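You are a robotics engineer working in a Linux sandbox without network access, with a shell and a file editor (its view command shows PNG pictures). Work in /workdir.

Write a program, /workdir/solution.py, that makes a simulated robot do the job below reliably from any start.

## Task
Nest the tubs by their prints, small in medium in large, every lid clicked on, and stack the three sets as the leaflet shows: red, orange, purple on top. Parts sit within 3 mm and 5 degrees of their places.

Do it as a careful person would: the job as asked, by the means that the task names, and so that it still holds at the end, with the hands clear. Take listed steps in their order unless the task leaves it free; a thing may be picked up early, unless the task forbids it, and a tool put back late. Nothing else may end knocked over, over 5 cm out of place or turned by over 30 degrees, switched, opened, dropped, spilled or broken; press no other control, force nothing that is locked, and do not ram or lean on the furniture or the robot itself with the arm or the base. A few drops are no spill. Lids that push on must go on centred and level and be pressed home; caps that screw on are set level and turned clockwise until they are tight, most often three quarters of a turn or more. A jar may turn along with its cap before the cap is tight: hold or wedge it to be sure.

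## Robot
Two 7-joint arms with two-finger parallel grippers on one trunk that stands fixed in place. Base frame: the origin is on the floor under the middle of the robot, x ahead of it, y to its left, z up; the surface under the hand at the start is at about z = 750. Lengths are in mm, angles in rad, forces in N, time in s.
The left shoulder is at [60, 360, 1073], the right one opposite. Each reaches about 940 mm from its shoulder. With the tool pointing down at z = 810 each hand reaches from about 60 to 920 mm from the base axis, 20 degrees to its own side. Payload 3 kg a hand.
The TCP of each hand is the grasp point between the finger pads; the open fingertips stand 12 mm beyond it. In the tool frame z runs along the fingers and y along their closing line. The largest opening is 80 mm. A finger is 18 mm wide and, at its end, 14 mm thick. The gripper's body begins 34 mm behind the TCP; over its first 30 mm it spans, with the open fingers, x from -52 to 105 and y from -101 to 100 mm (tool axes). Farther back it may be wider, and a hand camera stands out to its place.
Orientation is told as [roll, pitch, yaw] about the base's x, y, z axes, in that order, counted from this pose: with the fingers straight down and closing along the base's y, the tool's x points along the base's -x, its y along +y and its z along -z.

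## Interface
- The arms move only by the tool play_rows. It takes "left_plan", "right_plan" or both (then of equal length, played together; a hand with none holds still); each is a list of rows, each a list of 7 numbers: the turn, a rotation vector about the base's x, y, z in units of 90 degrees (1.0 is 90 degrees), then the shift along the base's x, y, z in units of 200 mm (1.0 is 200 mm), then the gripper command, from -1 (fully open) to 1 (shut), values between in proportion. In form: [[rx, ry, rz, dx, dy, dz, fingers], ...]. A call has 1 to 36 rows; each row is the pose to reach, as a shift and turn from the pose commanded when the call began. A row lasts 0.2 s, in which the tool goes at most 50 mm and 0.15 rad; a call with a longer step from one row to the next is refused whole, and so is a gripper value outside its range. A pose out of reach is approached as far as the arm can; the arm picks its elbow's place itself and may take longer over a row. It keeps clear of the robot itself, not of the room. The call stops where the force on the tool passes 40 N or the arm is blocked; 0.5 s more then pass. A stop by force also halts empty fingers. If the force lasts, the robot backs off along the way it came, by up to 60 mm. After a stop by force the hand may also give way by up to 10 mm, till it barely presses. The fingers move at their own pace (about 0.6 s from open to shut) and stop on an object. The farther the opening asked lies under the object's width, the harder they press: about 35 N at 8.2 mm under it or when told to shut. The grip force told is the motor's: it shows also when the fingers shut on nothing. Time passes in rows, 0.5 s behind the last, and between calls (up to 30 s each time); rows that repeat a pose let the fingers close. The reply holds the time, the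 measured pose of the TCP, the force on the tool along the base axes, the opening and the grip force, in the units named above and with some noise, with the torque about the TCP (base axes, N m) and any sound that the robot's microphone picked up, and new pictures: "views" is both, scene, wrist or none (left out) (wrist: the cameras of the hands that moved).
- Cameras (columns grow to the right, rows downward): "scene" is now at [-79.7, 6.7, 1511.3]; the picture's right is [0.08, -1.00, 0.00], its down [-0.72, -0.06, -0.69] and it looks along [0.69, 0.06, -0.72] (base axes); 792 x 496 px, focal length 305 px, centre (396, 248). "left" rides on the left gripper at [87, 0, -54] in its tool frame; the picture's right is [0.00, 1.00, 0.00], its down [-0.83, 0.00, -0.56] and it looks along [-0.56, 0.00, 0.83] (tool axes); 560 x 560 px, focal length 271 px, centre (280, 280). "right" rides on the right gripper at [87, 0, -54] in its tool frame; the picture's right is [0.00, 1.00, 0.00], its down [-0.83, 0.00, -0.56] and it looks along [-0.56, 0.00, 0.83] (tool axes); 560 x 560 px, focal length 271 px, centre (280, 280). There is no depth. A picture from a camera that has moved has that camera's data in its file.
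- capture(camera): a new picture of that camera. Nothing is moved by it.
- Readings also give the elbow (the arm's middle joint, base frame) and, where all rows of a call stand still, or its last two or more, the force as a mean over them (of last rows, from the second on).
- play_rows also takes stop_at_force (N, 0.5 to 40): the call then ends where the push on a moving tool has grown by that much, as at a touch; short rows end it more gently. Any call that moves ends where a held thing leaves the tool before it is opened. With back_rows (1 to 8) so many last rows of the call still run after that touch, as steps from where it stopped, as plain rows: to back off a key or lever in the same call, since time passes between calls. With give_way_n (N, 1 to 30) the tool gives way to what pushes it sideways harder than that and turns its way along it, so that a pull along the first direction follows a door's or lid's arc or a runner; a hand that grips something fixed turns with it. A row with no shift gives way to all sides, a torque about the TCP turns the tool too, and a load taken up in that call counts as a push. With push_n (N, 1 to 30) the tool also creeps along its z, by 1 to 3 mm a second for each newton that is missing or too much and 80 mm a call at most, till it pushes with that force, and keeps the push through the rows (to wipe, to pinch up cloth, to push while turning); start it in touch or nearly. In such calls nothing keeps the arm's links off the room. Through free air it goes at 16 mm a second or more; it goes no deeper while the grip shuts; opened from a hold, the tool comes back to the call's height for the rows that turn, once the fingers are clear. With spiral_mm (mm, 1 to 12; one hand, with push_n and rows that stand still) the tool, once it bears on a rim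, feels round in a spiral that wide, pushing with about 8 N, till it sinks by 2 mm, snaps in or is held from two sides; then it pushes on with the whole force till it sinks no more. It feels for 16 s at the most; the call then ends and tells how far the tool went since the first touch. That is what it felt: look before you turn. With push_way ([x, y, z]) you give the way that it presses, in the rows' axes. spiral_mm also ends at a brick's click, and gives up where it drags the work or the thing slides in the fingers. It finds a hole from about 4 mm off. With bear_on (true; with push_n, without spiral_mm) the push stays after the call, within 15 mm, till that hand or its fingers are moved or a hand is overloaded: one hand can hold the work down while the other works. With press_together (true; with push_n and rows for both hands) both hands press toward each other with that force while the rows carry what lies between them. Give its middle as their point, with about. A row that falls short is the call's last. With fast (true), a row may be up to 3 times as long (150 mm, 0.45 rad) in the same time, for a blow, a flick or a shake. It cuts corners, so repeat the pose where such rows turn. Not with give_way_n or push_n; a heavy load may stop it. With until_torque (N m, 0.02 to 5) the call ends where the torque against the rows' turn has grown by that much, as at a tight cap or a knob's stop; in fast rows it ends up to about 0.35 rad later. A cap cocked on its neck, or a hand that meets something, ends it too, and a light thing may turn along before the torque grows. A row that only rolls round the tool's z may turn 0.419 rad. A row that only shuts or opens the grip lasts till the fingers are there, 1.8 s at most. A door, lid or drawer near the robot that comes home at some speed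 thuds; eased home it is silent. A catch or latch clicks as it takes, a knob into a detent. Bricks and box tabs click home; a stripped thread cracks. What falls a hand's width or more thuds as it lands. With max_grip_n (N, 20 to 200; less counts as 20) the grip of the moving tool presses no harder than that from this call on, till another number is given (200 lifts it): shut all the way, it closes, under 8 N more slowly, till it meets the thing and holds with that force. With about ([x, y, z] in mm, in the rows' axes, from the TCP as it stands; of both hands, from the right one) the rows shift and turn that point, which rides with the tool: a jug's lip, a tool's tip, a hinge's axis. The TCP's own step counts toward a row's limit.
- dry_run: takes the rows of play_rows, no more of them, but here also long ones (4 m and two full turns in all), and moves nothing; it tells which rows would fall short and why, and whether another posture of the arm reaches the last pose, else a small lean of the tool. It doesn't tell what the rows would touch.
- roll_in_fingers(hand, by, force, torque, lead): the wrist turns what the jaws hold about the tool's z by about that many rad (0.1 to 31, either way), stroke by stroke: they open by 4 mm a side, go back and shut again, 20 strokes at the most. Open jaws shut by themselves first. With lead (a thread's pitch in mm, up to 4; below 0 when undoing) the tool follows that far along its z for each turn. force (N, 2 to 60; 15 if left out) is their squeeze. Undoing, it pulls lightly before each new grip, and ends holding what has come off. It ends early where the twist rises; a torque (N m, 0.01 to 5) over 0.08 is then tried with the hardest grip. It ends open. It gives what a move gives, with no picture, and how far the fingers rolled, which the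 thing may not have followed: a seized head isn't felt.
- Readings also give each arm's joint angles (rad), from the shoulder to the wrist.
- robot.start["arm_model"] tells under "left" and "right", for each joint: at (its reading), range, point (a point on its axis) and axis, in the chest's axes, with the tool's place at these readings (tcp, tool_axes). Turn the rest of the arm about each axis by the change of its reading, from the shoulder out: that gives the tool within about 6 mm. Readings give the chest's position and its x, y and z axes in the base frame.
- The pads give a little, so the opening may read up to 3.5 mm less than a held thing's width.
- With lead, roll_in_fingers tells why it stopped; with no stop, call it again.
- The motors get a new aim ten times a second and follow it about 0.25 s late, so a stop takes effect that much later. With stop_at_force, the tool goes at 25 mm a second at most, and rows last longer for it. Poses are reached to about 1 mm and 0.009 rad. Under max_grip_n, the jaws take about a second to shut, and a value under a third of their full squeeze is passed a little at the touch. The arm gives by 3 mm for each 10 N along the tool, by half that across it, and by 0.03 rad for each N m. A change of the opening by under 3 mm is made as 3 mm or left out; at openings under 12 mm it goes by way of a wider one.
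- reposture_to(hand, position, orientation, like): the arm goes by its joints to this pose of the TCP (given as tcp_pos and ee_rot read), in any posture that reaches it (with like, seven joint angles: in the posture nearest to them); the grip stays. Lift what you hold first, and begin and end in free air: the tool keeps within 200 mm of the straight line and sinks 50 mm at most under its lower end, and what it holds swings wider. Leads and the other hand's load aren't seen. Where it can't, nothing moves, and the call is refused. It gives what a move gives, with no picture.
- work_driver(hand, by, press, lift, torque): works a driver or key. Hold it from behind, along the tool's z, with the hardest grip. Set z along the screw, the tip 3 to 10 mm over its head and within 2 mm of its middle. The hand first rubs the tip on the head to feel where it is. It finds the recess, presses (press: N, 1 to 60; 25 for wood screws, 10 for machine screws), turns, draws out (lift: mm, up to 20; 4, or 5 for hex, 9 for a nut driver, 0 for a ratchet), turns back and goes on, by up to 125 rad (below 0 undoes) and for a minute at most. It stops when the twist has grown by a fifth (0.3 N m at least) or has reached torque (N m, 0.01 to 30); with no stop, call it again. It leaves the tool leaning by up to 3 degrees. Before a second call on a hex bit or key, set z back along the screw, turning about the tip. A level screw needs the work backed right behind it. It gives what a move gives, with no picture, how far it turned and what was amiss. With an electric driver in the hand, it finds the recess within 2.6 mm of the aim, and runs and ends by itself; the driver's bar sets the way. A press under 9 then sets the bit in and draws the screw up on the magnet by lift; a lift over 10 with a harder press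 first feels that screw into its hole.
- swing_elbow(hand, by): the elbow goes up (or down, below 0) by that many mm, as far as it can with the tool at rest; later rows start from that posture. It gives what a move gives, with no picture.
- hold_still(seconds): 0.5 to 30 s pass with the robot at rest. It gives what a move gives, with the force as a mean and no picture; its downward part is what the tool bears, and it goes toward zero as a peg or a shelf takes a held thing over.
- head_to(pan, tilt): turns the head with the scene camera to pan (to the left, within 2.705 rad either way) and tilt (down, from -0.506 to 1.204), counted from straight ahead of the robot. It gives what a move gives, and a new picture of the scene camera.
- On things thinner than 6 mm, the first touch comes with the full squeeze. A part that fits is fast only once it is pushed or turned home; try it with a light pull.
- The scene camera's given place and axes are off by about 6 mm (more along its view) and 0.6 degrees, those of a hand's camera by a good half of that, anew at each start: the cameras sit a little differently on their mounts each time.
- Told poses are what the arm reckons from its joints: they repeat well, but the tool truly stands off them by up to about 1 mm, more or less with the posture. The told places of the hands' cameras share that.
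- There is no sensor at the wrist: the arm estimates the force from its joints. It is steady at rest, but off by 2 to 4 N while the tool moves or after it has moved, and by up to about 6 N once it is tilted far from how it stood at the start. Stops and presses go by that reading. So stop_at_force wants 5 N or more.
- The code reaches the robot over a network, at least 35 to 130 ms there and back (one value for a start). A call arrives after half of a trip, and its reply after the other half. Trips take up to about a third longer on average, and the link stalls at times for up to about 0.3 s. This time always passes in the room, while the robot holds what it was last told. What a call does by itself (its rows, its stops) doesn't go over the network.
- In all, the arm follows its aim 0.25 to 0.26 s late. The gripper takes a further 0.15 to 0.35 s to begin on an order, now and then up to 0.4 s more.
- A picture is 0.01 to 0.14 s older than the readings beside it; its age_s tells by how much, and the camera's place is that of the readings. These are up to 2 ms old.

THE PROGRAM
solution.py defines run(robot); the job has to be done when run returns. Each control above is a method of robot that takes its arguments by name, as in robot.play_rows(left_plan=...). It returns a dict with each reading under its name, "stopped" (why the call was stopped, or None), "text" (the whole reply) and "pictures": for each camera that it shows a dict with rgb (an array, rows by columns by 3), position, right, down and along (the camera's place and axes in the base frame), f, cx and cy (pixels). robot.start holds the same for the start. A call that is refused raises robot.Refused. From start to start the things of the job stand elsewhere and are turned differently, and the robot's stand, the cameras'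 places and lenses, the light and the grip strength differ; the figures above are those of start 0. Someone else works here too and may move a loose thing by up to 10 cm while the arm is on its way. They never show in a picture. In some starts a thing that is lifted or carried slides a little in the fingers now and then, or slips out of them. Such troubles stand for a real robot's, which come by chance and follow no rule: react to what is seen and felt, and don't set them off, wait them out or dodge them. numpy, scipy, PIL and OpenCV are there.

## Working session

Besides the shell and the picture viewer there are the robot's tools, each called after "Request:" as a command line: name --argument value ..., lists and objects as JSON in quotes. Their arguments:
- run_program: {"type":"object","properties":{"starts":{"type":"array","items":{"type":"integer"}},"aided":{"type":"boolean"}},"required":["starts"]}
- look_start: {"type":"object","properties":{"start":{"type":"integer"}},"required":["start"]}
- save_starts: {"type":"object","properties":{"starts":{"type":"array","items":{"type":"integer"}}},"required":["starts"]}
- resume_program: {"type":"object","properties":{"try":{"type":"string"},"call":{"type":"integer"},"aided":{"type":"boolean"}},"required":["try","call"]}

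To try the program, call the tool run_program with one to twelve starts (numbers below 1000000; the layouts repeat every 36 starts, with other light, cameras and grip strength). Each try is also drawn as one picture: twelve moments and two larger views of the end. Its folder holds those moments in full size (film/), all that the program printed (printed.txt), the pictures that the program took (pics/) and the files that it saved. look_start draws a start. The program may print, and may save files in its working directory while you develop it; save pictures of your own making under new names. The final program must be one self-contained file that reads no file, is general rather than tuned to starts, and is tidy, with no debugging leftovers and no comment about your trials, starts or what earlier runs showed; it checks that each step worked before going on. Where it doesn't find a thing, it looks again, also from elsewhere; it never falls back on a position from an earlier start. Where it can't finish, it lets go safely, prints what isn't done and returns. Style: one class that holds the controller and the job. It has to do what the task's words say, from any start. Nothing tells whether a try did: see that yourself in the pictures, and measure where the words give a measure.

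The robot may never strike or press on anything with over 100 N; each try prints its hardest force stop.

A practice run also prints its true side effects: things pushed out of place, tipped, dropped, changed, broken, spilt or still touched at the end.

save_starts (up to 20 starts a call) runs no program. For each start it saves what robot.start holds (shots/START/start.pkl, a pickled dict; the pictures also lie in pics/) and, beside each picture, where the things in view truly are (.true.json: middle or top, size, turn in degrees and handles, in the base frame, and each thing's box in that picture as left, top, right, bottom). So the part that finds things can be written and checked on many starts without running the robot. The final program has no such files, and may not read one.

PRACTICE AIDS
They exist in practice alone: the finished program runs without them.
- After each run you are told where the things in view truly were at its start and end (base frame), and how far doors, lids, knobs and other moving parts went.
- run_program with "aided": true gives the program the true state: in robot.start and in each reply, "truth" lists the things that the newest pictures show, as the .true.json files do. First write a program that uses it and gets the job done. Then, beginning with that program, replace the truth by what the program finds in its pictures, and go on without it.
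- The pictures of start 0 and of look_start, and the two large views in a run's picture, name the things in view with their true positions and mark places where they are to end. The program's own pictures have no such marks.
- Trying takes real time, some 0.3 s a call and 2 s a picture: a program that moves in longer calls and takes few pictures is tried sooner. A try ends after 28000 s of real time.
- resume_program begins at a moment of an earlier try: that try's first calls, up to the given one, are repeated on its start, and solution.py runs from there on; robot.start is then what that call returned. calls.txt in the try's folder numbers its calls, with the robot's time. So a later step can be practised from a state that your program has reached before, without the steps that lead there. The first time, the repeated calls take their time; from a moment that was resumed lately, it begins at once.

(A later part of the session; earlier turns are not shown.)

```bash
cd /workdir && cat src/a_vision.py
```

```text
"""Nest three sets of tubs, click their lids on and stack the sets.

The tubs and lids are wider than the jaws open, so they are held from inside, with the fingers
spread. All places are measured with the hand cameras. Lengths are in mm; a part's `foot` is the
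middle of its underside.
"""
import contextlib
import itertools
from types import SimpleNamespace

import cv2
import numpy as np
from scipy import ndimage, signal
from scipy.spatial import ConvexHull
from scipy.spatial.transform import Rotation

SIZES = ("large", "medium", "small")
COLOURS = ("red", "orange", "purple")                                  # from the bottom up
HUES = {"red": (-25, 8), "orange": (14, 45), "purple": (-105, -55)}    # degrees

TABLE = 750.0
TRAY = 5.0                   # a tray's floor above the table
TUB_HEIGHT = {"large": 68.0, "medium": 56.0, "small": 44.0}
TUB_RADIUS = {"large": 57.5, "medium": 47.9, "small": 36.3}
LID_RADIUS = {"large": 60.4, "medium": 50.65, "small": 38.95}
LID_HEIGHT = 9.5
LID_SKIRT = 7.2              # how far a clicked lid reaches down over the rim
LID_FLOOR = 5.3              # the floor of a lid's recess above its foot
TUB_FLOOR = 3.0              # a tub's floor above its foot
LIP = (0.5, 1.5)             # the middle of a tub's rolled rim, inward and down from its top edge

# The openings at which the backs of the fingers meet a part from inside.
SPREAD = {"tub": {"large": 77.5, "medium": 57.4, "small": 33.9},
          "lid": {"large": 74.4, "medium": 54.3, "small": 30.3}}
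SQUEEZE = 1.6
GRIP_BIAS = -0.6             # how far a gripped part's middle lies ahead of the told TCP
FINGERTIP = 12.0
# A finger's pad and its slanted shank, outward from the pad's face and upward from the TCP.
FINGER = (((-1, -12), (14, -12), (14, 8), (-1, 12)), ((14, 6), (42, 34), (14, 34), (2, 12)))

SHOULDERS = {"left": np.array([60.0, 360.0]), "right": np.array([60.0, -360.0])}
SIDES = {"left": 1, "right": -1}
HIGH = 1030.0                # a TCP height that clears everything on the table
SURVEY = (("right", 490, -180), ("right", 720, -180), ("right", 720, -430), ("right", 490, -430),
          ("left", 490, 320), ("left", 490, 70), ("left", 720, 70), ("left", 720, 320),
          ("left", 720, 570), ("left", 490, 570))
# Yaw, pitch, distance beyond the tub and height above its rim.
CALIBRATION = ((0, 0, 70, 200), (-40, 0, 45, 130), (-80, 0, 45, 85), (0, 0, 45, 85), (0, 0, 0, 110),
               (0, 20, -20, 100), (0, -20, 70, 110), (40, 0, 45, 130), (80, 0, 45, 85))

ANGLES = np.linspace(0, 2 * np.pi, 72, endpoint=False)
AHEAD, UP = np.array([1.0, 0.0, 0.0]), np.array([0.0, 0.0, 1.0])
FLAT = np.array([1.0, 1.0, 0.0])


# ---------------------------------------------------------------- geometry

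def unit(v):
    return v / np.linalg.norm(v, axis=-1, keepdims=True)


def distance(a, b):
    """The distance between two points, seen from above."""
    return float(np.linalg.norm(a[:2] - b[:2]))


def spokes(angles=ANGLES):
    return np.stack([np.cos(angles), np.sin(angles), np.zeros_like(angles)], -1)


def turned(yaw=0.0, pitch=0.0):
    """A tool orientation, in degrees from pointing straight down."""
    return Rotation.from_euler("yz", [pitch, yaw], degrees=True)


def new_part(kind, size, colour=None, foot=None):
    return SimpleNamespace(kind=kind, size=size, colour=colour, foot=foot, clicked=False)


def name(part):
    return f"{part.size} {part.colour} {part.kind}"


def height(part):
    return TUB_HEIGHT[part.size] if part.kind == "tub" else LID_HEIGHT


def radius(part):
    return (TUB_RADIUS if part.kind == "tub" else LID_RADIUS)[part.size]


def top(part):
    return part.foot[2] + height(part)


def gap(a, b):
    return distance(a.foot, b.foot) - radius(a) - radius(b)


def spread(part):
    return SPREAD[part.kind][part.size]


def grip_height(part):
    """The TCP's height above the foot of a part held from inside."""
    return height(part) - 3.0 if part.kind == "tub" else LID_FLOOR + FINGERTIP


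def hull_points(part, foot, margin=0.0):
    ring = spokes(ANGLES[::3]) * (radius(part) + margin)
    taper = 0.88 if part.kind == "tub" else 1.0
    return np.concatenate([foot + ring * taper - UP * margin, foot + ring + UP * (height(part) + margin)])


def hand_underside(tcp, turn):
    """Points on the underside of the gripper's body and its camera."""
    body = itertools.product(np.linspace(-52, 52, 9), np.linspace(-101, 101, 15), [34.0])
    camera = itertools.product(np.linspace(-105, -60, 4), np.linspace(-60, 60, 9), [34.0])
    return tcp + turn.apply(list(body) + list(camera))


def clearance(points, parts):
    """The least distance from the points to any of the parts."""
    least = np.inf
    for part in parts:
        beside = np.linalg.norm(points[:, :2] - part.foot[:2], axis=1) - radius(part)
        least = min(least, np.maximum(beside, points[:, 2] - top(part)).min())
    return least


# ---------------------------------------------------------------- pictures

def make_view(picture, mount, tcp, turn, opening):
    """A hand camera's picture, with its pose corrected by `mount` and the hand masked out."""
    told = np.array([picture["right"], picture["down"], picture["along"]], float)
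    rgb = cv2.GaussianBlur(np.asarray(picture["rgb"], np.float32), (0, 0), 0.6)
    rgb *= 100.0 / np.median(rgb.reshape(-1, 3), axis=0).clip(1)
    hsv = cv2.cvtColor(cv2.GaussianBlur(rgb, (0, 0), 0.8), cv2.COLOR_RGB2HSV)
    view = SimpleNamespace(
        rgb=rgb, grey=np.log(rgb.mean(2) + 10), hue=(hsv[..., 0] + 180) % 360 - 180, saturation=hsv[..., 1],
        f=picture["f"], middle=np.array([picture["cx"], picture["cy"]]) - 0.5,
        axes=Rotation.from_rotvec(mount[:3]).as_matrix() @ told,
        position=np.array(picture["position"]) + told.T @ mount[3:],
        free=np.ones(rgb.shape[:2], np.float32), tcp=tcp)
    for side in (-1, 1):
        for shape in FINGER:
            hide(view, tcp + turn.apply([(x, side * (opening / 2 + y), z) for x in (-10, 10) for y, z in shape]))
    hide(view, tcp + turn.apply(list(itertools.product((-30, 36), (-110, 110), (30, 50)))))
    return view


def project(view, points):
    local = (points - view.position) @ view.axes.T
    return view.middle + view.f * local[..., :2] / np.maximum(local[..., 2:], 1.0)


def outline(view, points):
    """Mask of the pixels that the convex hull of the points covers."""
    mask = np.zeros(view.grey.shape, np.uint8)
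    if ((points - view.position) @ view.axes[2]).min() > 1:
        pixels = project(view, points).clip(-5000, 5000).round().astype(np.int32)
        cv2.fillConvexPoly(mask, cv2.convexHull(pixels), 1)
    return mask > 0


def hide(view, points):
    view.free[outline(view, points)] = 0


def sample(view, image, points):
    pixels = project(view, points).astype(np.float32)
    shape = pixels.shape[:-1]
    pixels = pixels.reshape(shape[0], -1, 2)
    values = cv2.remap(image, pixels[..., 0], pixels[..., 1], cv2.INTER_LINEAR,
                       borderMode=cv2.BORDER_CONSTANT, borderValue=0)
    return values.reshape(shape)


def has_hue(view, colour):
    low, high = HUES[colour]
    return (view.hue > low) & (view.hue < high)


def tint(view, colour):
    """How strongly each pixel leans to a lid's colour, whatever its brightness."""
    weights = {"red": (1, -1, 0), "orange": (0, 1.6, -1.6), "purple": (0, -1, 1)}[colour]
    return (view.rgb @ np.array(weights, np.float32)) / (view.rgb.max(2) + 10)


def edge_points(view, part, foot, angles):
    """Points on a tub's rim or a lid's outline, and the way across that line as seen."""
    out = spokes(angles)
    if part.kind == "tub":
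        points = foot + out * (radius(part) - LIP[0]) + UP * (height(part) - LIP[1])
    else:
        points = foot + out * radius(part)
        facing = ((view.position - points) * out).sum(-1, keepdims=True) > 0
        points = points + UP * np.where(facing, 0.5, LID_HEIGHT - 1.5)
    across = unit(np.cross(points - view.position, np.cross(UP, out)))
    return points, across * np.sign((across * out).sum(-1, keepdims=True))


def edge_response(view, part, foot, offsets):
    """Evidence for the part's edge at each angle and at each offset across it."""
    step = offsets[1] - offsets[0]
    points, across = edge_points(view, part, foot, ANGLES[:, None] + np.linspace(-0.4, 0.4, 5) * ANGLES[1])
    strips = points[:, :, None] + across[:, :, None] * offsets[:, None]
    seen = sample(view, view.free, strips).min(1) > 0.99
    seen = ndimage.minimum_filter1d(seen, int(5 / step) | 1, axis=1)
    if part.kind == "tub":
        profile = ndimage.gaussian_filter1d(sample(view, view.grey, strips).mean(1), 0.6 / step, axis=1)
        inner, outer = (profile - np.roll(profile, way * round(2.5 / step), 1) for way in (1, -1))
        bright, dark = (np.minimum((a + b) / 2, 2 * np.minimum(a, b)) for a, b in ((inner, outer), (-inner, -outer)))
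        response = np.maximum(bright, 0.7 * dark) / 0.03
    else:
        profile = sample(view, tint(view, part.colour), strips).mean(1)
        response = -ndimage.gaussian_filter1d(profile, 0.6 / step, axis=1, order=1) / step / 0.04
    return response * seen, seen, across[:, 2]


def fit_part(view, part, foot, reach=5.0, depth=4.0):
    """Fit an upright part within `reach` sideways and `depth` in height of the given foot.
    Returns the fitted foot and its support: the share of the visible edge that agrees with it."""
    foot, step, rows = np.array(foot, float), 0.25, np.arange(len(ANGLES))
    span = 1.5 * reach + 0.5 * depth + 6
    offsets = np.arange(-span, span, step)
    response, seen, across = edge_response(view, part, foot, offsets)
    ray = foot + UP * height(part) - view.position
    lateral = np.arange(-reach, reach + 0.1)
    shifts = np.array([np.array([x, y, 0]) + ray / ray[2] * z for x in lateral for y in lateral
                       for z in np.linspace(-depth, depth, 2 * int(depth / 2) + 1)])
    columns = np.round((shifts @ across.T - offsets[0]) / step).astype(int).clip(0, len(offsets) - 1)
    foot += shifts[np.argmax(np.tanh(response / 2).clip(0)[rows, columns].sum(1))]

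    offsets = np.arange(-7, 7.01, step)
    for window in (2.5, 1.5, 1.5):
        response, seen, across = edge_response(view, part, foot, offsets)
        visible = seen[:, len(offsets) // 2]
        best = np.argmax(np.where(np.abs(offsets) <= window, response, -np.inf), 1)
        before, peak, after = (response[rows, best + k] for k in (-1, 0, 1))
        found = visible & (peak > 0.6) & (peak >= before) & (peak >= after)
        if found.sum() < 15:
            return foot, 0.0
        miss = offsets[best] + step * 0.5 * (after - before) / np.maximum(2 * peak - before - after, 1e-6)
        shift = np.zeros(3)
        for _ in range(8):
            error = miss - across @ shift
            weight = found * np.minimum(peak, 2) / (1 + (error / 0.35) ** 2)
            normal = across.T @ (across * weight[:, None]) + np.diag([0.02, 0.02, 0.02 if depth else 1e6])
            shift = np.linalg.solve(normal, across.T @ (weight * miss))
        foot += shift
    return foot, (found & (np.abs(error) < 0.7)).sum() / max(visible.sum(), 0.6 * len(ANGLES))


def at_level(view, part, foot, level):
    """Slide a fitted foot along its line of sight to a known height."""
    ray = foot + UP * (height(part) - LIP[1]) - view.position
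    return foot + ray / ray[2] * (level - foot[2])


def ground_grid(view, z):
    """A 1 mm grid on the plane z, round the spot that the camera looks down at."""
    drop = view.position[2] - z
    middle = view.position + view.axes[2] * 0.8 * drop
    span = np.arange(-1.0, 1.0, 1 / max(drop, 180)) * max(drop, 180)
    x, y = np.meshgrid(middle[0] + span, middle[1] + span, indexing="ij")
    return np.stack([x, y, np.full_like(x, z)], -1)


def spot(view, part, level):
    """Yield rough feet at which such a part may stand on the given level."""
    grid = ground_grid(view, level + (LID_FLOOR if part.kind == "lid" else height(part) - LIP[1]))
    vivid = view.saturation > 0.3
    if part.kind == "lid":
        mask = ndimage.binary_fill_holes(sample(view, has_hue(view, part.colour) * vivid * view.free, grid) > 0.5)
        score = cv2.distanceTransform(np.pad(mask, 1).astype(np.uint8), cv2.DIST_L2, 5)[1:-1, 1:-1].copy()
        least, apart = radius(part) - 8, radius(part)
    else:
        plain = view.free * (cv2.dilate(vivid.astype(np.uint8), np.ones((7, 7))) == 0)
        valid = cv2.erode((sample(view, plain, grid) > 0.99).astype(np.float32), np.ones((7, 7)))
        flat = cv2.GaussianBlur(sample(view, view.grey, grid), (0, 0), 1.3)
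        xx, yy, xy = (cv2.Sobel(flat, cv2.CV_32F, *order) / 4 for order in ((0, 2), (2, 0), (1, 1)))
        ridges = -(xx - yy + 2j * xy)
        ridges *= valid / (np.abs(ridges) + 0.01)
        span = np.arange(-int(radius(part)) - 4, int(radius(part)) + 5)
        around = span[:, None] + 1j * span[None, :]
        ring = np.exp(-0.5 * (np.abs(around) - radius(part) + LIP[0]) ** 2)
        score = signal.fftconvolve(ridges, ring * np.exp(-2j * np.angle(around)), "same").real / ring.sum()
        score, least, apart = score.astype(np.float32), 0.07, 25
    for _ in range(5):
        row, column = np.unravel_index(np.argmax(score), score.shape)
        if score[row, column] < least:
            return
        cv2.circle(score, (int(column), int(row)), int(apart), 0, -1)
        yield np.array([*grid[row, column, :2], level])


def sightings(view, part, level):
    """Yield the fitted foot and its support wherever such a part stands on about that level."""
    for place in spot(view, part, level):
        foot, support = fit_part(view, part, place, depth=8)
        if support > 0.6 and abs(foot[2] - level) < 16:
            yield foot, support


def print_votes(view, tub, others):
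    """Count the coloured pixels of a tub's print that speak for each set. The orange set shows
    oranges, the purple one grapes and the red one motifs of many colours."""
    region = outline(view, hull_points(tub, tub.foot)) & (view.free > 0) & (view.saturation > 0.17)
    for other in others:
        region &= ~outline(view, hull_points(other, other.foot, 4.0))
    orange, purple = ((region & has_hue(view, colour)).sum() for colour in COLOURS[1:])
    return np.array([region.sum() - orange - purple, orange, purple], float)


def share(votes, index):
    return votes[index] / (votes.sum() + 10)


def sight_parts(view):
    """All parts that stand upright on the table or on a tray in this view."""
    found, level = [], TABLE + TRAY / 2
    for kind, colour in [("lid", colour) for colour in COLOURS] + [("tub", None)]:
        for size in SIZES:
            for foot, support in sightings(view, new_part(kind, size, colour), level):
                part = new_part(kind, size, colour)
                part.foot, part.support = at_level(view, part, foot, level), support
                if all(gap(part, other) > -8 for other in found):
                    found.append(part)
    for part in found:
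        others = [other for other in found if other is not part]
        part.votes = print_votes(view, part, others) if part.kind == "tub" else np.zeros(3)
    return found


def merge_sightings(seen):
    """Join the sightings from several views into parts, the best supported first."""
    groups = []
    for part in sorted(seen, key=lambda part: -part.support):
        for group in groups:
            if name(group[0]) == name(part) and distance(group[0].foot, part.foot) < 25:
                group.append(part)
                break
        else:
            groups.append([part])
    parts = []
    for group in sorted(groups, key=lambda group: -sum(part.support ** 4 for part in group)):
        part = new_part(group[0].kind, group[0].size, group[0].colour, np.mean([p.foot for p in group], 0))
        part.votes = sum(p.votes for p in group)
        part.support = min(1.0, sum(p.support ** 4 for p in group))
        if all(gap(part, other) > -15 for other in parts):
            parts.append(part)
    return parts


def likeness(first, second, part):
    """How well the edges of a held part agree in two views, from about 0 (gone) to 1 (unmoved)."""
    region = outline(first, hull_points(part, first.tcp - UP * grip_height(part)))
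    region &= cv2.erode(first.free, np.ones((9, 9))) > 0
    edges = []
    for view in (first, second):
        grey = cv2.GaussianBlur(view.grey, (0, 0), 1.0)
        slope = (cv2.Sobel(grey, cv2.CV_32F, 1, 0) + 1j * cv2.Sobel(grey, cv2.CV_32F, 0, 1))[region]
        edges.append(unit(slope ** 2 / (np.abs(slope) ** 2 + 0.01)))
    return np.vdot(*edges).real


def solve_mount(views, rims, level):
    """The turn and shift of a camera on its mount under which all views agree on one point at the
    given height, and how far each view then still misses that point."""
    rows, values = [], []
    for view, rim in zip(views, rims):
        ray = unit(rim - view.position)
        trust = np.eye(3) - 0.75 * np.outer(ray, ray)
        lever = np.cross(np.eye(3), view.axes @ (rim - view.position))
        rows.append(trust @ np.hstack([view.axes.T @ lever, view.axes.T, -np.eye(3)[:, :2]]))
        values.append(trust @ (UP * level - rim))
    rows, values = np.vstack(rows), np.hstack(values)
    solution = np.linalg.lstsq(rows, values, rcond=None)[0]
    return solution[:6], np.linalg.norm((rows @ solution - values).reshape(-1, 3), axis=1)
```

```bash
cd /workdir && cat touch.py && ls runs | tail -30 && python3 touch.py runs/028_* runs/025_* 2>&1 | head -150
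```

```text
import re,sys,collections,numpy as np
acc=collections.defaultdict(list)
for run in sys.argv[1:]:
    L=open(run+'/log.txt').read().split('\n'); part=None; fitz=None
    for i,l in enumerate(L):
        if l.startswith('pick '): part=l[5:].strip(); fitz=None
        if l.startswith('bring'): part=None
        if part and part.endswith('lid'):
            m=re.match(r'\s+fit .* -> \[\s*(\S+)\s+(\S+)\s+(\S+?)\s*\]',l)
            if m: fitz=float(m[3])
            m=re.match(r'\s+#\d+ t=\d+ (\w) \[(\S+), (\S+), (\S+)\] \[(\S+), (\S+), (\S+)\] F\[(\S+), (\S+), (\S+)\].*stopped in row',l)
            if m and float(m[4])<780:
                nx=[x for x in L[i+1:i+6] if x.startswith('  #')][0]; n=re.match(r'\s+#\d+ t=\d+ (\w) \[(\S+), (\S+), (\S+)\].*F\[(\S+), (\S+), (\S+)\]',nx)
                acc[part].append('%s:%s%.1f(%.1f)'%(run.split('start')[1],m[1],float(m[4]),float(m[4])-fitz))
for p,v in acc.items(): print(p,' '.join(v))
014_start13
015_start13
016_start13
017_start13
018_start13
019_start13
020_start13
021_start13
022_start13
023_start13
024_start22
025_start37
025_start50
025_start59
026_start59
027_start59
028_start38
028_start39
028_start40
028_start41
028_start42
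028_start43
028_start44
028_start45
028_start54
028_start55
028_start60
028_start66
029_start54
030_start54
small red lid 38:l766.0(17.5) 39:l767.8(17.4) 40:l767.4(18.7) 41:l768.0(18.1) 43:l767.2(17.3) 44:l768.0(18.3) 45:l767.0(17.0) 54:r767.3(17.6) 55:r767.5(17.3) 60:l767.2(18.0) 66:l767.4(17.2) 37:l768.0(17.4) 50:r767.3(16.9) 59:l767.9(18.5)
medium red lid 38:r767.5(18.2) 39:r767.5(18.5) 40:r767.0(17.2) 41:r767.6(18.1) 43:r767.7(18.4) 44:r767.5(18.0) 45:r767.8(17.9) 54:r767.4(18.1) 55:r767.7(18.0) 60:r767.4(18.0) 66:r767.8(19.1) 37:r767.7(19.1) 50:r767.2(17.7) 59:r767.2(17.0)
large red lid 38:l766.2(17.3) 39:l768.0(18.4) 40:l767.5(19.2) 41:l768.3(18.4) 43:l767.3(17.7) 44:l768.1(18.6) 45:l767.2(18.0) 54:l766.0(17.6) 55:l767.2(17.9) 60:l767.4(18.4) 66:l767.3(17.2) 37:l767.9(17.6) 50:l767.4(18.2) 59:l767.9(18.9)
small orange lid 38:l770.9(15.4) 39:l773.0(16.7) 40:l772.4(16.2) 41:l773.5(16.1) 43:l772.4(16.0) 44:l772.9(15.9) 45:l772.2(15.9) 54:l771.5(15.7) 55:l772.4(15.7) 60:l772.4(15.8) 66:l772.4(15.5) 37:l773.1(15.7) 50:l772.5(15.7) 59:l772.8(17.3)
medium orange lid 38:l771.4(15.8) 38:l775.7(-1.7) 38:l771.1(16.2) 39:l772.9(16.6) 40:l772.3(16.5) 41:l773.4(16.7) 43:l772.4(16.7) 44:l773.1(16.6) 45:l772.3(16.5) 54:l771.4(17.4) 54:l772.5(18.5) 54:l771.4(16.5) 54:l771.5(17.2) 55:l772.2(16.1) 60:l772.4(16.3) 66:l772.4(15.7) 37:l772.9(16.2) 50:l772.4(16.0) 59:l772.7(16.6)
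large orange lid 38:l771.5(16.4) 39:l772.7(17.0) 40:l772.3(17.3) 41:l772.9(17.1) 43:l772.3(16.8) 44:l772.7(17.0) 45:l772.4(16.7) 54:l766.8(18.1) 55:l772.3(16.8) 60:l772.2(16.4) 66:l772.4(16.1) 37:l772.7(16.6) 50:l772.4(16.9) 59:l772.7(17.5)
small purple lid 38:r772.3(16.2) 39:r772.6(16.9) 40:r772.3(16.6) 41:r772.6(16.9) 43:r772.7(17.2) 44:r772.5(16.6) 45:r772.8(16.8) 54:r772.2(16.2) 55:r772.7(17.0) 60:r772.0(16.3) 66:r772.6(17.5) 37:r772.6(16.8) 50:r772.3(16.8) 59:r772.6(17.2)
medium purple lid 38:r772.6(16.9) 39:r772.5(16.5) 40:r772.2(16.7) 41:r772.6(17.1) 43:r772.8(17.7) 44:r772.7(16.9) 45:r772.5(16.7) 54:r772.4(17.4) 55:r772.7(17.1) 60:r772.3(16.5) 66:r772.5(17.1) 37:r772.4(17.4) 50:r772.3(17.3) 59:r772.5(15.5)
large purple lid 38:r772.5(17.3) 39:r772.5(17.2) 40:r772.5(17.5) 41:r772.5(17.5) 43:r772.6(17.4) 44:r772.4(17.6) 45:r772.6(17.5) 54:r772.3(17.5) 55:r772.6(17.6) 60:r772.1(17.4) 66:r772.7(18.0) 37:r772.5(17.9) 50:r772.2(17.1) 59:r772.6(17.9)
```

```bash
cd /workdir && cat src/x_exp8.py src/y_resume.py src/z_debug.py mkres.py
```

```text
def run(robot):
    global _SPY
    try:
        _SPY = _Spy(robot)
        j = TubStacker(_SPY); j.hand = "left"; j.opening["left"] = 40.3
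        j.mount = {h: np.array(m) for h, m in _M.items()}
        lid = new_part("lid", "medium", "orange")
        def T():
            return {t["name"]: t for t in j.reading["truth"]}
        def st():
            t = T()
            return [(n[:8], t[n]["centre"], t[n]["tilt"], t[n]["yaw"]) for n in ("medium orange lid", "orange tub tray", "large orange lid") if n in t]
        def ev(tag):
            s = j.reading["stopped"] or ""
            if "limit" in s or abs(j.load) > 8: _log("RESULT EVENT", tag, j.tcp, j.reading["left_contact_force"], s[40:90], st()); return True
            return False
        j.shift(UP * 60); j.look(); j.shift(-UP * 45)
        _log("RESULT", T().get("orange tub tray"), T().get("medium orange lid"))
        rng = np.random.default_rng(1)
        bias = np.array([-1.5, -0.6, 0])
        def centre(): return np.array([*T()["medium orange lid"]["centre"][:2], 0.0])
        def restore():
            t = T()
            tray = t.get("orange tub tray", {"centre": [710, 445, 0], "yaw": -90})
            want = np.array([*tray["centre"][:2], 0]) + turned(tray["yaw"] + 90).apply([-18, 74, 0])
            dy = (tray["yaw"] - t["medium orange lid"]["yaw"] + 9) % 18 - 9
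            yaw = j.aim["left"][1].as_euler("xyz", degrees=True)[2] + dy
            if t["medium orange lid"]["centre"][2] > 764:
                j.move(want + bias + UP * (j.tcp[2] - (t["medium orange lid"]["centre"][2] - 760) + 1.6), turned(yaw), step=4)
            j.move(opening=spread(lid) - 14, rest=1); j.shift(UP * 8); ev("restore")
        for k in range(14):
            for tag, yaw, touch in (("touch90", 90, True), ("free90", 90, False), ("touch81", 81, True), ("touch72", 72, True)):
                if "medium orange lid" not in T(): j.shift(UP * 60); j.look()
                c = centre() + bias + FLAT * rng.normal(0, 0.4, 3); before = st()
                j.move(c + UP * 778, turned(yaw))
                if touch: j.lower_to(c + UP * 765, step=1.4, force=5)
                else: j.lower_to(c + UP * 772.8, step=1.4, force=5)
                z = j.tcp[2]; e = ev(tag + " down")
                if not e: j.move(opening=spread(lid) + SQUEEZE, rest=2); e = ev(tag + " spread")
                j.shift(UP * 10, step=10); e = ev(tag + " lift") or e
                _log("RESULT", tag, "z %.1f" % z, "E" * e, before[0], st())
                restore()
    except Exception:
        traceback.print_exc(file=sys.stdout)

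def _resume(robot, mounts, loose, base_xy, done, hand, opening):
    global _SPY
    _SPY = _Spy(robot)
    r0 = _SPY.hold_still(seconds=0.5) if False else robot.hold_still(seconds=0.5)
    j = TubStacker(_SPY); j.reading = r0
    j.aim = {h: j.pose(h) for h in SIDES}
    _SPY.start = {"left_joint angles": [0.106, -0.03, 0.042, 2.217, 0.002, 0.956, 0.148], "right_joint angles": [0.34, -0.101, 0.091, 2.306, 0.01, 0.935, 0.424]}
    j.mount = {h: np.array(m) for h, m in mounts.items()}
    j.hand = hand; j.opening[hand] = opening
    for p, (n, xy) in zip(j.steps, loose):
        p.foot = np.array([*xy, 752.5])
    j.loose = list(j.steps)
    corners = [hull_points(part, part.foot)[:, :2] for part in j.loose]
    j.area = ConvexHull(np.vstack(corners + list(SHOULDERS.values()))).equations
    for p in j.steps[:done]:
        p.clicked = p.kind == "lid"
        p.foot = j.seat(p) if j.stack else np.array([*base_xy, TABLE])
        j.loose.remove(p); j.stack.append(p)
    return j
_M020 = {"left": [0.0025487032521021562, 0.005523790819268015, -0.007831410995533342, 6.780815887864882, -3.2688431092230714, -5.376131393738526],
         "right": [0.002692808660862562, -0.0011291370105936949, 0.006156542947929712, -4.211633103636997, -0.8571952526687134, -0.5366976603984065]}
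_L020 = [('large red tub', [892.0, 79.0]), ('medium red tub', [721.0, 231.0]), ('small red tub', [582.0, 321.0]), ('small red lid', [602.0, 162.0]), ('medium red lid', [658.0, 33.0]), ('large red lid', [729.0, 375.0]), ('large orange tub', [769.0, 656.0]), ('medium orange tub', [685.0, 514.0]), ('small orange tub', [539.0, 673.0]), ('small orange lid', [788.0, 513.0]), ('medium orange lid', [646.0, 664.0]), ('large orange lid', [560.0, 527.0]), ('large purple tub', [740.0, -238.0]), ('medium purple tub', [653.0, -104.0]), ('small purple tub', [508.0, -262.0]), ('small purple lid', [756.0, -99.0]), ('medium purple lid', [615.0, -250.0]), ('large purple lid', [528.0, -121.0])]


# ---- practice-only logging
import sys, time, pickle, traceback
_LOG = open("log.txt", "w")
np.set_printoptions(precision=2, suppress=True, linewidth=200)
def _log(*a):
    print(*a, file=_LOG); _LOG.flush()
_VIEWS = []
def _truth_name(p):
    if p.kind == "lid": return f"{p.size} lid" if p.colour == "red" else f"{p.size} {p.colour} lid"
    return f"{p.size} " + {"red": "printed", "orange": "orange print", "purple": "grape print", None: "?"}[p.colour] + " tub"
class _Spy:
    def __init__(s, r): s.r = r; s.start = r.start; s.Refused = r.Refused; s.n = 0; s.truth = {}; s.t = 0; s.p = 0
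    def __getattr__(s, k):
        def f(**kw):
            o = getattr(s.r, k)(**kw); s.n += 1
            if k == "capture":
                s.truth = {t["name"]: t for t in o.get("truth", [])}
                s.p += 1; _log(f"  #{s.n} capture pic{s.p}")
            else:
                h = kw.get("hand") or ("right" if "right_plan" in kw else "left"); s.t = o["time"]
                extra = [l for l in o["text"].split("\n") if l.startswith(("heard", "note", "fell", "short")) or "short" in l]
                _log(f"  #{s.n} t={o['time']:.0f} {h[0]} {o[h+'_tcp_pos']} {o[h+'_ee_rot']} F{o[h+'_contact_force']} w{o[h+'_grip_width']} {o[h+'_grip_force']} q{np.array(o[h+'_joint angles'][:3])}", k * (k != "play_rows"),
                     (o["stopped"] or "")[:70], *[e[:150] for e in extra])
            s.stackline(o)
            return o
        return f
    def stackline(s, o):
        T = {t["name"]: t for t in o.get("truth", [])}
        b = T.get("large printed tub")
        if not b: return
        line = []
        for c in COLOURS:
            for kind, sizes in (("tub", SIZES), ("lid", SIZES[::-1])):
                for size in sizes:
                    t = T.get(_truth_name(new_part(kind, size, c)))
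                    if t and np.hypot(*np.subtract(t["centre"][:2], b["centre"][:2])) < 30:
                        line.append("%s%s%s(%d,%d,%d|%d t%d y%d)" % (c[0], size[0].upper(), kind[0], *t["centre"], t["foot_top_z"][1] - t["foot_top_z"][0], t["tilt"], t["yaw"]))
        line = " ".join(line)
        if line != getattr(s, "last", None): _log("       TRUTH", line)
        s.last = line
_fit = fit_part
_SPY = None
def fit_part(view, part, foot, *a, **k):
    r = _fit(view, part, foot, *a, **k)
    if sys._getframe(1).f_code.co_name != "sightings":
        t = _SPY.truth.get(_truth_name(part))
        _log("     fit", name(part), "from", np.array(foot), "->", r[0], round(r[1], 2), ("TRUE", t["centre"][:2], t["foot_top_z"], t["tilt"]) if t else "")
    return r
_lk = likeness
def likeness(*a):
    r = _lk(*a); _log("     likeness", name(a[2]), round(float(r), 2)); return r
_sm = solve_mount
def solve_mount(*a):
    r = _sm(*a); _log("     misses", r[1]); return r
def _wrap(n):
    f = getattr(TubStacker, n)
    def g(self, *a, **k):
        _log(n, *[name(x) if hasattr(x, "kind") else "" for x in a])
        r = f(self, *a, **k)
        _log(" ", n, "=>", r.as_euler("xyz", degrees=True).round() if isinstance(r, Rotation) else '' if hasattr(r, 'grey') else r)
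        if n == "calibrate": _log("   mount", self.hand, self.mount[self.hand].tolist())
        if n in ("set_down", "make_fast"):
            self._rest = self.rest(a[0]); _log("     landed", self.tcp + self.hang - self.seat(a[0]))
        if n == "still_held": _log("     hang", self.hang)
        if n == "inspect": _log("SUM", name(a[0]), self.hand, "seen" if r else "NOT SEEN", "rest %.1f" % getattr(self, "_rest", 99), "clicked" * a[0].clicked, "to seat", a[0].foot - self.seat(a[0]), "to base", (a[0].foot - self.stack[0].foot)[:2], "base z %.1f" % self.stack[0].foot[2], "t", _SPY.t)
        if n == "survey": _log([(name(p), p.foot.round()[:2].tolist()) for p in self.steps])
        return r
    setattr(TubStacker, n, g)
for _n in "survey calibrate search fetch_base choose_site grasp_turn pick set_down set_again press_on twist_in centre make_fast add inspect leave bring put_back true_up carry_base find_stack still_held".split():
    if hasattr(TubStacker, _n): _wrap(_n)
def run(robot):
    global _SPY
    _SPY = _Spy(robot)
    job = TubStacker(_SPY)
    try:
        job.run()
    except Exception:
        traceback.print_exc(file=sys.stdout)
    print("calls", _SPY.n, "time", _SPY.t, "cpu", round(time.process_time()))
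import re,sys
run=sys.argv[1]; M={}; L=None
for l in open(run+'/log.txt'):
    m=re.match(r'\s+mount (\w+) (\[.*\])',l)
    if m: M[m[1]]=eval(m[2])
    if l.startswith("[('large red tub'"): L=l.strip()
print('_M =',M); print('_L =',L)
```

```bash
cd /workdir && grep RESULT runs/030_start54/log.txt | cut -c1-230 | head -70; grep -n "EVENT" runs/029_start54/log.txt runs/030_start54/log.txt | cut -c1-250
```

```text
RESULT None {'name': 'medium orange lid', 'centre': [692.0, 519.0, 760.0], 'size': [102.0, 102.0, 10.0], 'yaw': -90.0, 'tilt': 0, 'foot_top_z': [755.0, 764.0]}
RESULT touch90 z 771.4  ('medium o', [692.0, 519.0, 760.0], 0, -90.0) [('medium o', [691.0, 519.0, 769.0], 0, -90.0), ('large or', [606.0, 383.0, 760.0], 0, -90.0)]
RESULT free90 z 772.8  ('medium o', [691.0, 519.0, 760.0], 0, -90.0) [('medium o', [689.0, 519.0, 769.0], 0, -90.0), ('large or', [606.0, 383.0, 760.0], 0, -90.0)]
RESULT touch81 z 771.4  ('medium o', [690.0, 519.0, 760.0], 0, -90.0) [('medium o', [688.0, 519.0, 769.0], 0, -90.0), ('large or', [606.0, 383.0, 760.0], 0, -90.0)]
RESULT touch72 z 771.4  ('medium o', [691.0, 519.0, 760.0], 0, -90.0) [('medium o', [691.0, 520.0, 769.0], 0, -90.0), ('large or', [606.0, 383.0, 760.0], 0, -90.0)]
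RESULT EVENT touch90 down [690.9 519.4 775.7] [-0.2, -1.6, 3.1] on the tool passed its limit at 198 N (the reading [('medium o', [710.0, 523.0, 760.0], 0, -67.0), ('large or', [606.0, 383.0, 760.0], 0, -90.0)]
RESULT touch90 z 775.7 E ('medium o', [691.0, 519.0, 760.0], 0, -90.0) [('medium o', [710.0, 523.0, 760.0], 0, -67.0), ('large or', [606.0, 383.0, 760.0], 0, -90.0)]
RESULT free90 z 771.8  ('medium o', [710.0, 523.0, 760.0], 0, -67.0) [('medium o', [709.0, 523.0, 769.0], 0, -67.0), ('large or', [606.0, 383.0, 760.0], 0, -90.0)]
RESULT touch81 z 771.4  ('medium o', [691.0, 519.0, 760.0], 0, -72.0) [('medium o', [690.0, 520.0, 769.0], 0, -72.0), ('large or', [606.0, 383.0, 760.0], 0, -90.0)]
RESULT touch72 z 771.6  ('medium o', [691.0, 520.0, 760.0], 0, -72.0) [('medium o', [690.0, 521.0, 769.0], 0, -72.0), ('large or', [606.0, 383.0, 760.0], 0, -90.0)]
RESULT touch90 z 771.2  ('medium o', [692.0, 518.0, 760.0], 0, -72.0) [('medium o', [691.0, 519.0, 769.0], 0, -72.0), ('large or', [606.0, 383.0, 760.0], 0, -90.0)]
RESULT free90 z 773.2  ('medium o', [691.0, 521.0, 760.0], 0, -72.0) [('medium o', [690.0, 521.0, 769.0], 0, -72.0), ('large or', [606.0, 383.0, 760.0], 0, -90.0)]
RESULT touch81 z 771.4  ('medium o', [691.0, 519.0, 760.0], 0, -72.0) [('medium o', [690.0, 519.0, 769.0], 0, -72.0), ('large or', [606.0, 383.0, 760.0], 0, -90.0)]
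RESULT touch72 z 771.6  ('medium o', [691.0, 518.0, 760.0], 0, -73.0) [('medium o', [691.0, 518.0, 769.0], 0, -73.0), ('large or', [606.0, 383.0, 760.0], 0, -90.0)]
RESULT touch90 z 771.3  ('medium o', [692.0, 519.0, 760.0], 0, -72.0) [('medium o', [691.0, 518.0, 769.0], 0, -71.0), ('large or', [606.0, 383.0, 760.0], 0, -90.0)]
RESULT free90 z 773.0  ('medium o', [691.0, 519.0, 760.0], 0, -72.0) [('medium o', [690.0, 519.0, 770.0], 0, -73.0), ('large or', [606.0, 383.0, 760.0], 0, -90.0)]
RESULT touch81 z 771.4  ('medium o', [690.0, 519.0, 760.0], 0, -71.0) [('medium o', [689.0, 519.0, 770.0], 0, -72.0), ('large or', [606.0, 383.0, 760.0], 0, -90.0)]
RESULT touch72 z 771.4  ('medium o', [692.0, 520.0, 760.0], 0, -72.0) [('medium o', [691.0, 520.0, 769.0], 0, -72.0), ('large or', [606.0, 383.0, 760.0], 0, -90.0)]
RESULT touch90 z 771.4  ('medium o', [691.0, 518.0, 760.0], 0, -72.0) [('medium o', [690.0, 518.0, 769.0], 0, -72.0), ('large or', [606.0, 383.0, 760.0], 0, -90.0)]
RESULT free90 z 772.4  ('medium o', [691.0, 519.0, 760.0], 0, -72.0) [('medium o', [690.0, 519.0, 770.0], 0, -72.0), ('large or', [606.0, 383.0, 760.0], 0, -90.0)]
RESULT touch81 z 771.4  ('medium o', [692.0, 519.0, 760.0], 0, -72.0) [('medium o', [692.0, 518.0, 770.0], 0, -72.0), ('large or', [606.0, 383.0, 760.0], 0, -90.0)]
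RESULT touch72 z 771.5  ('medium o', [691.0, 519.0, 760.0], 0, -72.0) [('medium o', [691.0, 519.0, 769.0], 0, -72.0), ('large or', [606.0, 383.0, 760.0], 0, -90.0)]
RESULT touch90 z 771.1  ('medium o', [692.0, 520.0, 760.0], 0, -72.0) [('medium o', [691.0, 520.0, 769.0], 0, -72.0), ('large or', [606.0, 383.0, 760.0], 0, -90.0)]
RESULT free90 z 772.9  ('medium o', [691.0, 518.0, 760.0], 0, -72.0) [('medium o', [690.0, 518.0, 769.0], 0, -72.0), ('large or', [606.0, 383.0, 760.0], 0, -90.0)]
RESULT touch81 z 771.3  ('medium o', [691.0, 518.0, 760.0], 0, -72.0) [('medium o', [690.0, 518.0, 769.0], 0, -72.0), ('large or', [606.0, 383.0, 760.0], 0, -90.0)]
RESULT touch72 z 771.4  ('medium o', [691.0, 518.0, 760.0], 0, -72.0) [('medium o', [691.0, 518.0, 769.0], 0, -72.0), ('large or', [606.0, 383.0, 760.0], 0, -90.0)]
RESULT touch90 z 771.3  ('medium o', [692.0, 519.0, 760.0], 0, -72.0) [('medium o', [690.0, 518.0, 769.0], 0, -72.0), ('large or', [606.0, 383.0, 760.0], 0, -90.0)]
RESULT free90 z 773.2  ('medium o', [691.0, 517.0, 760.0], 0, -72.0) [('medium o', [690.0, 517.0, 770.0], 0, -72.0), ('large or', [606.0, 383.0, 760.0], 0, -90.0)]
RESULT touch81 z 771.2  ('medium o', [691.0, 519.0, 760.0], 0, -72.0) [('medium o', [691.0, 519.0, 770.0], 0, -73.0), ('large or', [606.0, 383.0, 760.0], 0, -90.0)]
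RESULT touch72 z 771.3  ('medium o', [691.0, 519.0, 760.0], 0, -72.0) [('medium o', [690.0, 519.0, 769.0], 0, -72.0), ('large or', [606.0, 383.0, 760.0], 0, -90.0)]
RESULT touch90 z 771.6  ('medium o', [692.0, 521.0, 760.0], 0, -72.0) [('medium o', [691.0, 521.0, 768.0], 0, -72.0), ('large or', [606.0, 383.0, 760.0], 0, -90.0)]
RESULT free90 z 772.6  ('medium o', [691.0, 518.0, 760.0], 0, -72.0) [('medium o', [690.0, 518.0, 769.0], 0, -72.0), ('large or', [606.0, 383.0, 760.0], 0, -90.0)]
RESULT touch81 z 771.4  ('medium o', [691.0, 519.0, 760.0], 0, -72.0) [('medium o', [691.0, 520.0, 769.0], 0, -72.0), ('large or', [606.0, 383.0, 760.0], 0, -90.0)]
RESULT touch72 z 771.3  ('medium o', [692.0, 520.0, 760.0], 0, -72.0) [('medium o', [691.0, 520.0, 769.0], 0, -68.0), ('large or', [606.0, 383.0, 760.0], 0, -90.0)]
RESULT touch90 z 771.5  ('medium o', [690.0, 518.0, 760.0], 0, -72.0) [('medium o', [688.0, 518.0, 770.0], 0, -72.0), ('large or', [606.0, 383.0, 760.0], 0, -90.0)]
RESULT free90 z 772.4  ('medium o', [691.0, 518.0, 760.0], 0, -72.0) [('medium o', [690.0, 518.0, 770.0], 0, -73.0), ('large or', [606.0, 383.0, 760.0], 0, -90.0)]
RESULT touch81 z 771.2  ('medium o', [691.0, 519.0, 760.0], 0, -72.0) [('medium o', [690.0, 519.0, 770.0], 0, -72.0), ('large or', [606.0, 383.0, 760.0], 0, -90.0)]
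RESULT touch72 z 771.4  ('medium o', [691.0, 519.0, 760.0], 0, -72.0) [('medium o', [691.0, 519.0, 770.0], 0, -72.0), ('large or', [606.0, 383.0, 760.0], 0, -90.0)]
RESULT touch90 z 771.3  ('medium o', [691.0, 519.0, 760.0], 0, -72.0) [('medium o', [690.0, 519.0, 769.0], 0, -72.0), ('large or', [606.0, 383.0, 760.0], 0, -90.0)]
RESULT free90 z 772.8  ('medium o', [691.0, 518.0, 760.0], 0, -72.0) [('medium o', [690.0, 518.0, 770.0], 0, -72.0), ('large or', [606.0, 383.0, 760.0], 0, -90.0)]
RESULT EVENT touch81 down [707.4 545.1 798.9] [0.7, 0.2, 3.0] on the tool passed its limit at 319 N (the reading [('medium o', [793.0, 524.0, 760.0], 0, 20.0), ('large or', [607.0, 383.0, 760.0], 0, -90.0)]
RESULT touch81 z 798.9 E ('medium o', [691.0, 519.0, 760.0], 0, -72.0) [('medium o', [793.0, 524.0, 760.0], 0, 20.0), ('large or', [607.0, 383.0, 760.0], 0, -90.0)]
RESULT touch72 z 771.2  ('medium o', [793.0, 524.0, 760.0], 0, 20.0) [('medium o', [792.0, 525.0, 769.0], 0, 20.0), ('large or', [607.0, 383.0, 760.0], 0, -90.0)]
RESULT touch90 z 771.5  ('medium o', [692.0, 523.0, 760.0], 0, 18.0) [('medium o', [691.0, 523.0, 769.0], 0, 18.0), ('large or', [607.0, 383.0, 760.0], 0, -90.0)]
RESULT free90 z 772.7  ('medium o', [691.0, 519.0, 760.0], 0, 18.0) [('medium o', [690.0, 519.0, 769.0], 0, 18.0), ('large or', [607.0, 383.0, 760.0], 0, -90.0)]
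RESULT touch81 z 771.3  ('medium o', [690.0, 518.0, 760.0], 0, 18.0) [('medium o', [688.0, 519.0, 769.0], 0, 18.0), ('large or', [607.0, 383.0, 760.0], 0, -90.0)]
RESULT touch72 z 771.5  ('medium o', [692.0, 519.0, 760.0], 0, 18.0) [('medium o', [691.0, 519.0, 769.0], 0, 18.0), ('large or', [607.0, 383.0, 760.0], 0, -90.0)]
RESULT touch90 z 771.3  ('medium o', [692.0, 519.0, 760.0], 0, 18.0) [('medium o', [691.0, 519.0, 769.0], 0, 18.0), ('large or', [607.0, 383.0, 760.0], 0, -90.0)]
RESULT free90 z 772.8  ('medium o', [691.0, 519.0, 760.0], 0, 18.0) [('medium o', [689.0, 519.0, 770.0], 0, 18.0), ('large or', [607.0, 383.0, 760.0], 0, -90.0)]
RESULT touch81 z 771.2  ('medium o', [691.0, 519.0, 760.0], 0, 18.0) [('medium o', [690.0, 518.0, 770.0], 0, 18.0), ('large or', [607.0, 383.0, 760.0], 0, -90.0)]
RESULT touch72 z 771.3  ('medium o', [691.0, 518.0, 760.0], 0, 18.0) [('medium o', [691.0, 518.0, 770.0], 0, 18.0), ('large or', [607.0, 383.0, 760.0], 0, -90.0)]
RESULT touch90 z 771.3  ('medium o', [692.0, 519.0, 760.0], 0, 18.0) [('medium o', [691.0, 519.0, 769.0], 0, 18.0), ('large or', [607.0, 383.0, 760.0], 0, -90.0)]
RESULT free90 z 772.8  ('medium o', [691.0, 519.0, 760.0], 0, 18.0) [('medium o', [690.0, 518.0, 769.0], 0, 18.0), ('large or', [607.0, 383.0, 760.0], 0, -90.0)]
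RESULT touch81 z 771.2  ('medium o', [691.0, 518.0, 760.0], 0, 18.0) [('medium o', [690.0, 518.0, 769.0], 0, 18.0), ('large or', [607.0, 383.0, 760.0], 0, -90.0)]
RESULT touch72 z 771.3  ('medium o', [691.0, 520.0, 760.0], 0, 18.0) [('medium o', [690.0, 520.0, 769.0], 0, 17.0), ('large or', [607.0, 383.0, 760.0], 0, -90.0)]
RESULT touch90 z 771.6  ('medium o', [691.0, 519.0, 760.0], 0, 18.0) [('medium o', [690.0, 519.0, 769.0], 0, 18.0), ('large or', [607.0, 383.0, 760.0], 0, -90.0)]
RESULT free90 z 772.9  ('medium o', [691.0, 519.0, 760.0], 0, 18.0) [('medium o', [690.0, 519.0, 769.0], 0, 18.0), ('large or', [607.0, 383.0, 760.0], 0, -90.0)]
RESULT touch81 z 771.2  ('medium o', [691.0, 519.0, 760.0], 0, 18.0) [('medium o', [689.0, 519.0, 769.0], 0, 18.0), ('large or', [607.0, 383.0, 760.0], 0, -90.0)]
RESULT EVENT touch72 down [725.5 543.1 812.3] [-1.7, 1.0, -1.7] on the tool passed its limit at 472 N (the reading [('medium o', [737.0, 478.0, 760.0], 0, 41.0), ('large or', [607.0, 383.0, 760.0], 0, -90.0)]
RESULT touch72 z 812.3 E ('medium o', [691.0, 518.0, 760.0], 0, 18.0) [('medium o', [737.0, 478.0, 760.0], 0, 41.0), ('large or', [607.0, 383.0, 760.0], 0, -90.0)]
runs/030_start54/log.txt:40:RESULT EVENT touch90 down [690.9 519.4 775.7] [-0.2, -1.6, 3.1] on the tool passed its limit at 198 N (the reading [('medium o', [710.0, 523.0, 760.0], 0, -67.0), ('large or', [606.0, 383.0, 760.0], 0, -90.0)]
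runs/030_start54/log.txt:311:RESULT EVENT touch81 down [707.4 545.1 798.9] [0.7, 0.2, 3.0] on the tool passed its limit at 319 N (the reading [('medium o', [793.0, 524.0, 760.0], 0, 20.0), ('large or', [607.0, 383.0, 760.0], 0, -90.0)]
runs/030_start54/log.txt:446:RESULT EVENT touch72 down [725.5 543.1 812.3] [-1.7, 1.0, -1.7] on the tool passed its limit at 472 N (the reading [('medium o', [737.0, 478.0, 760.0], 0, 41.0), ('large or', [607.0, 383.0, 760.0], 0, -90.0)]
```

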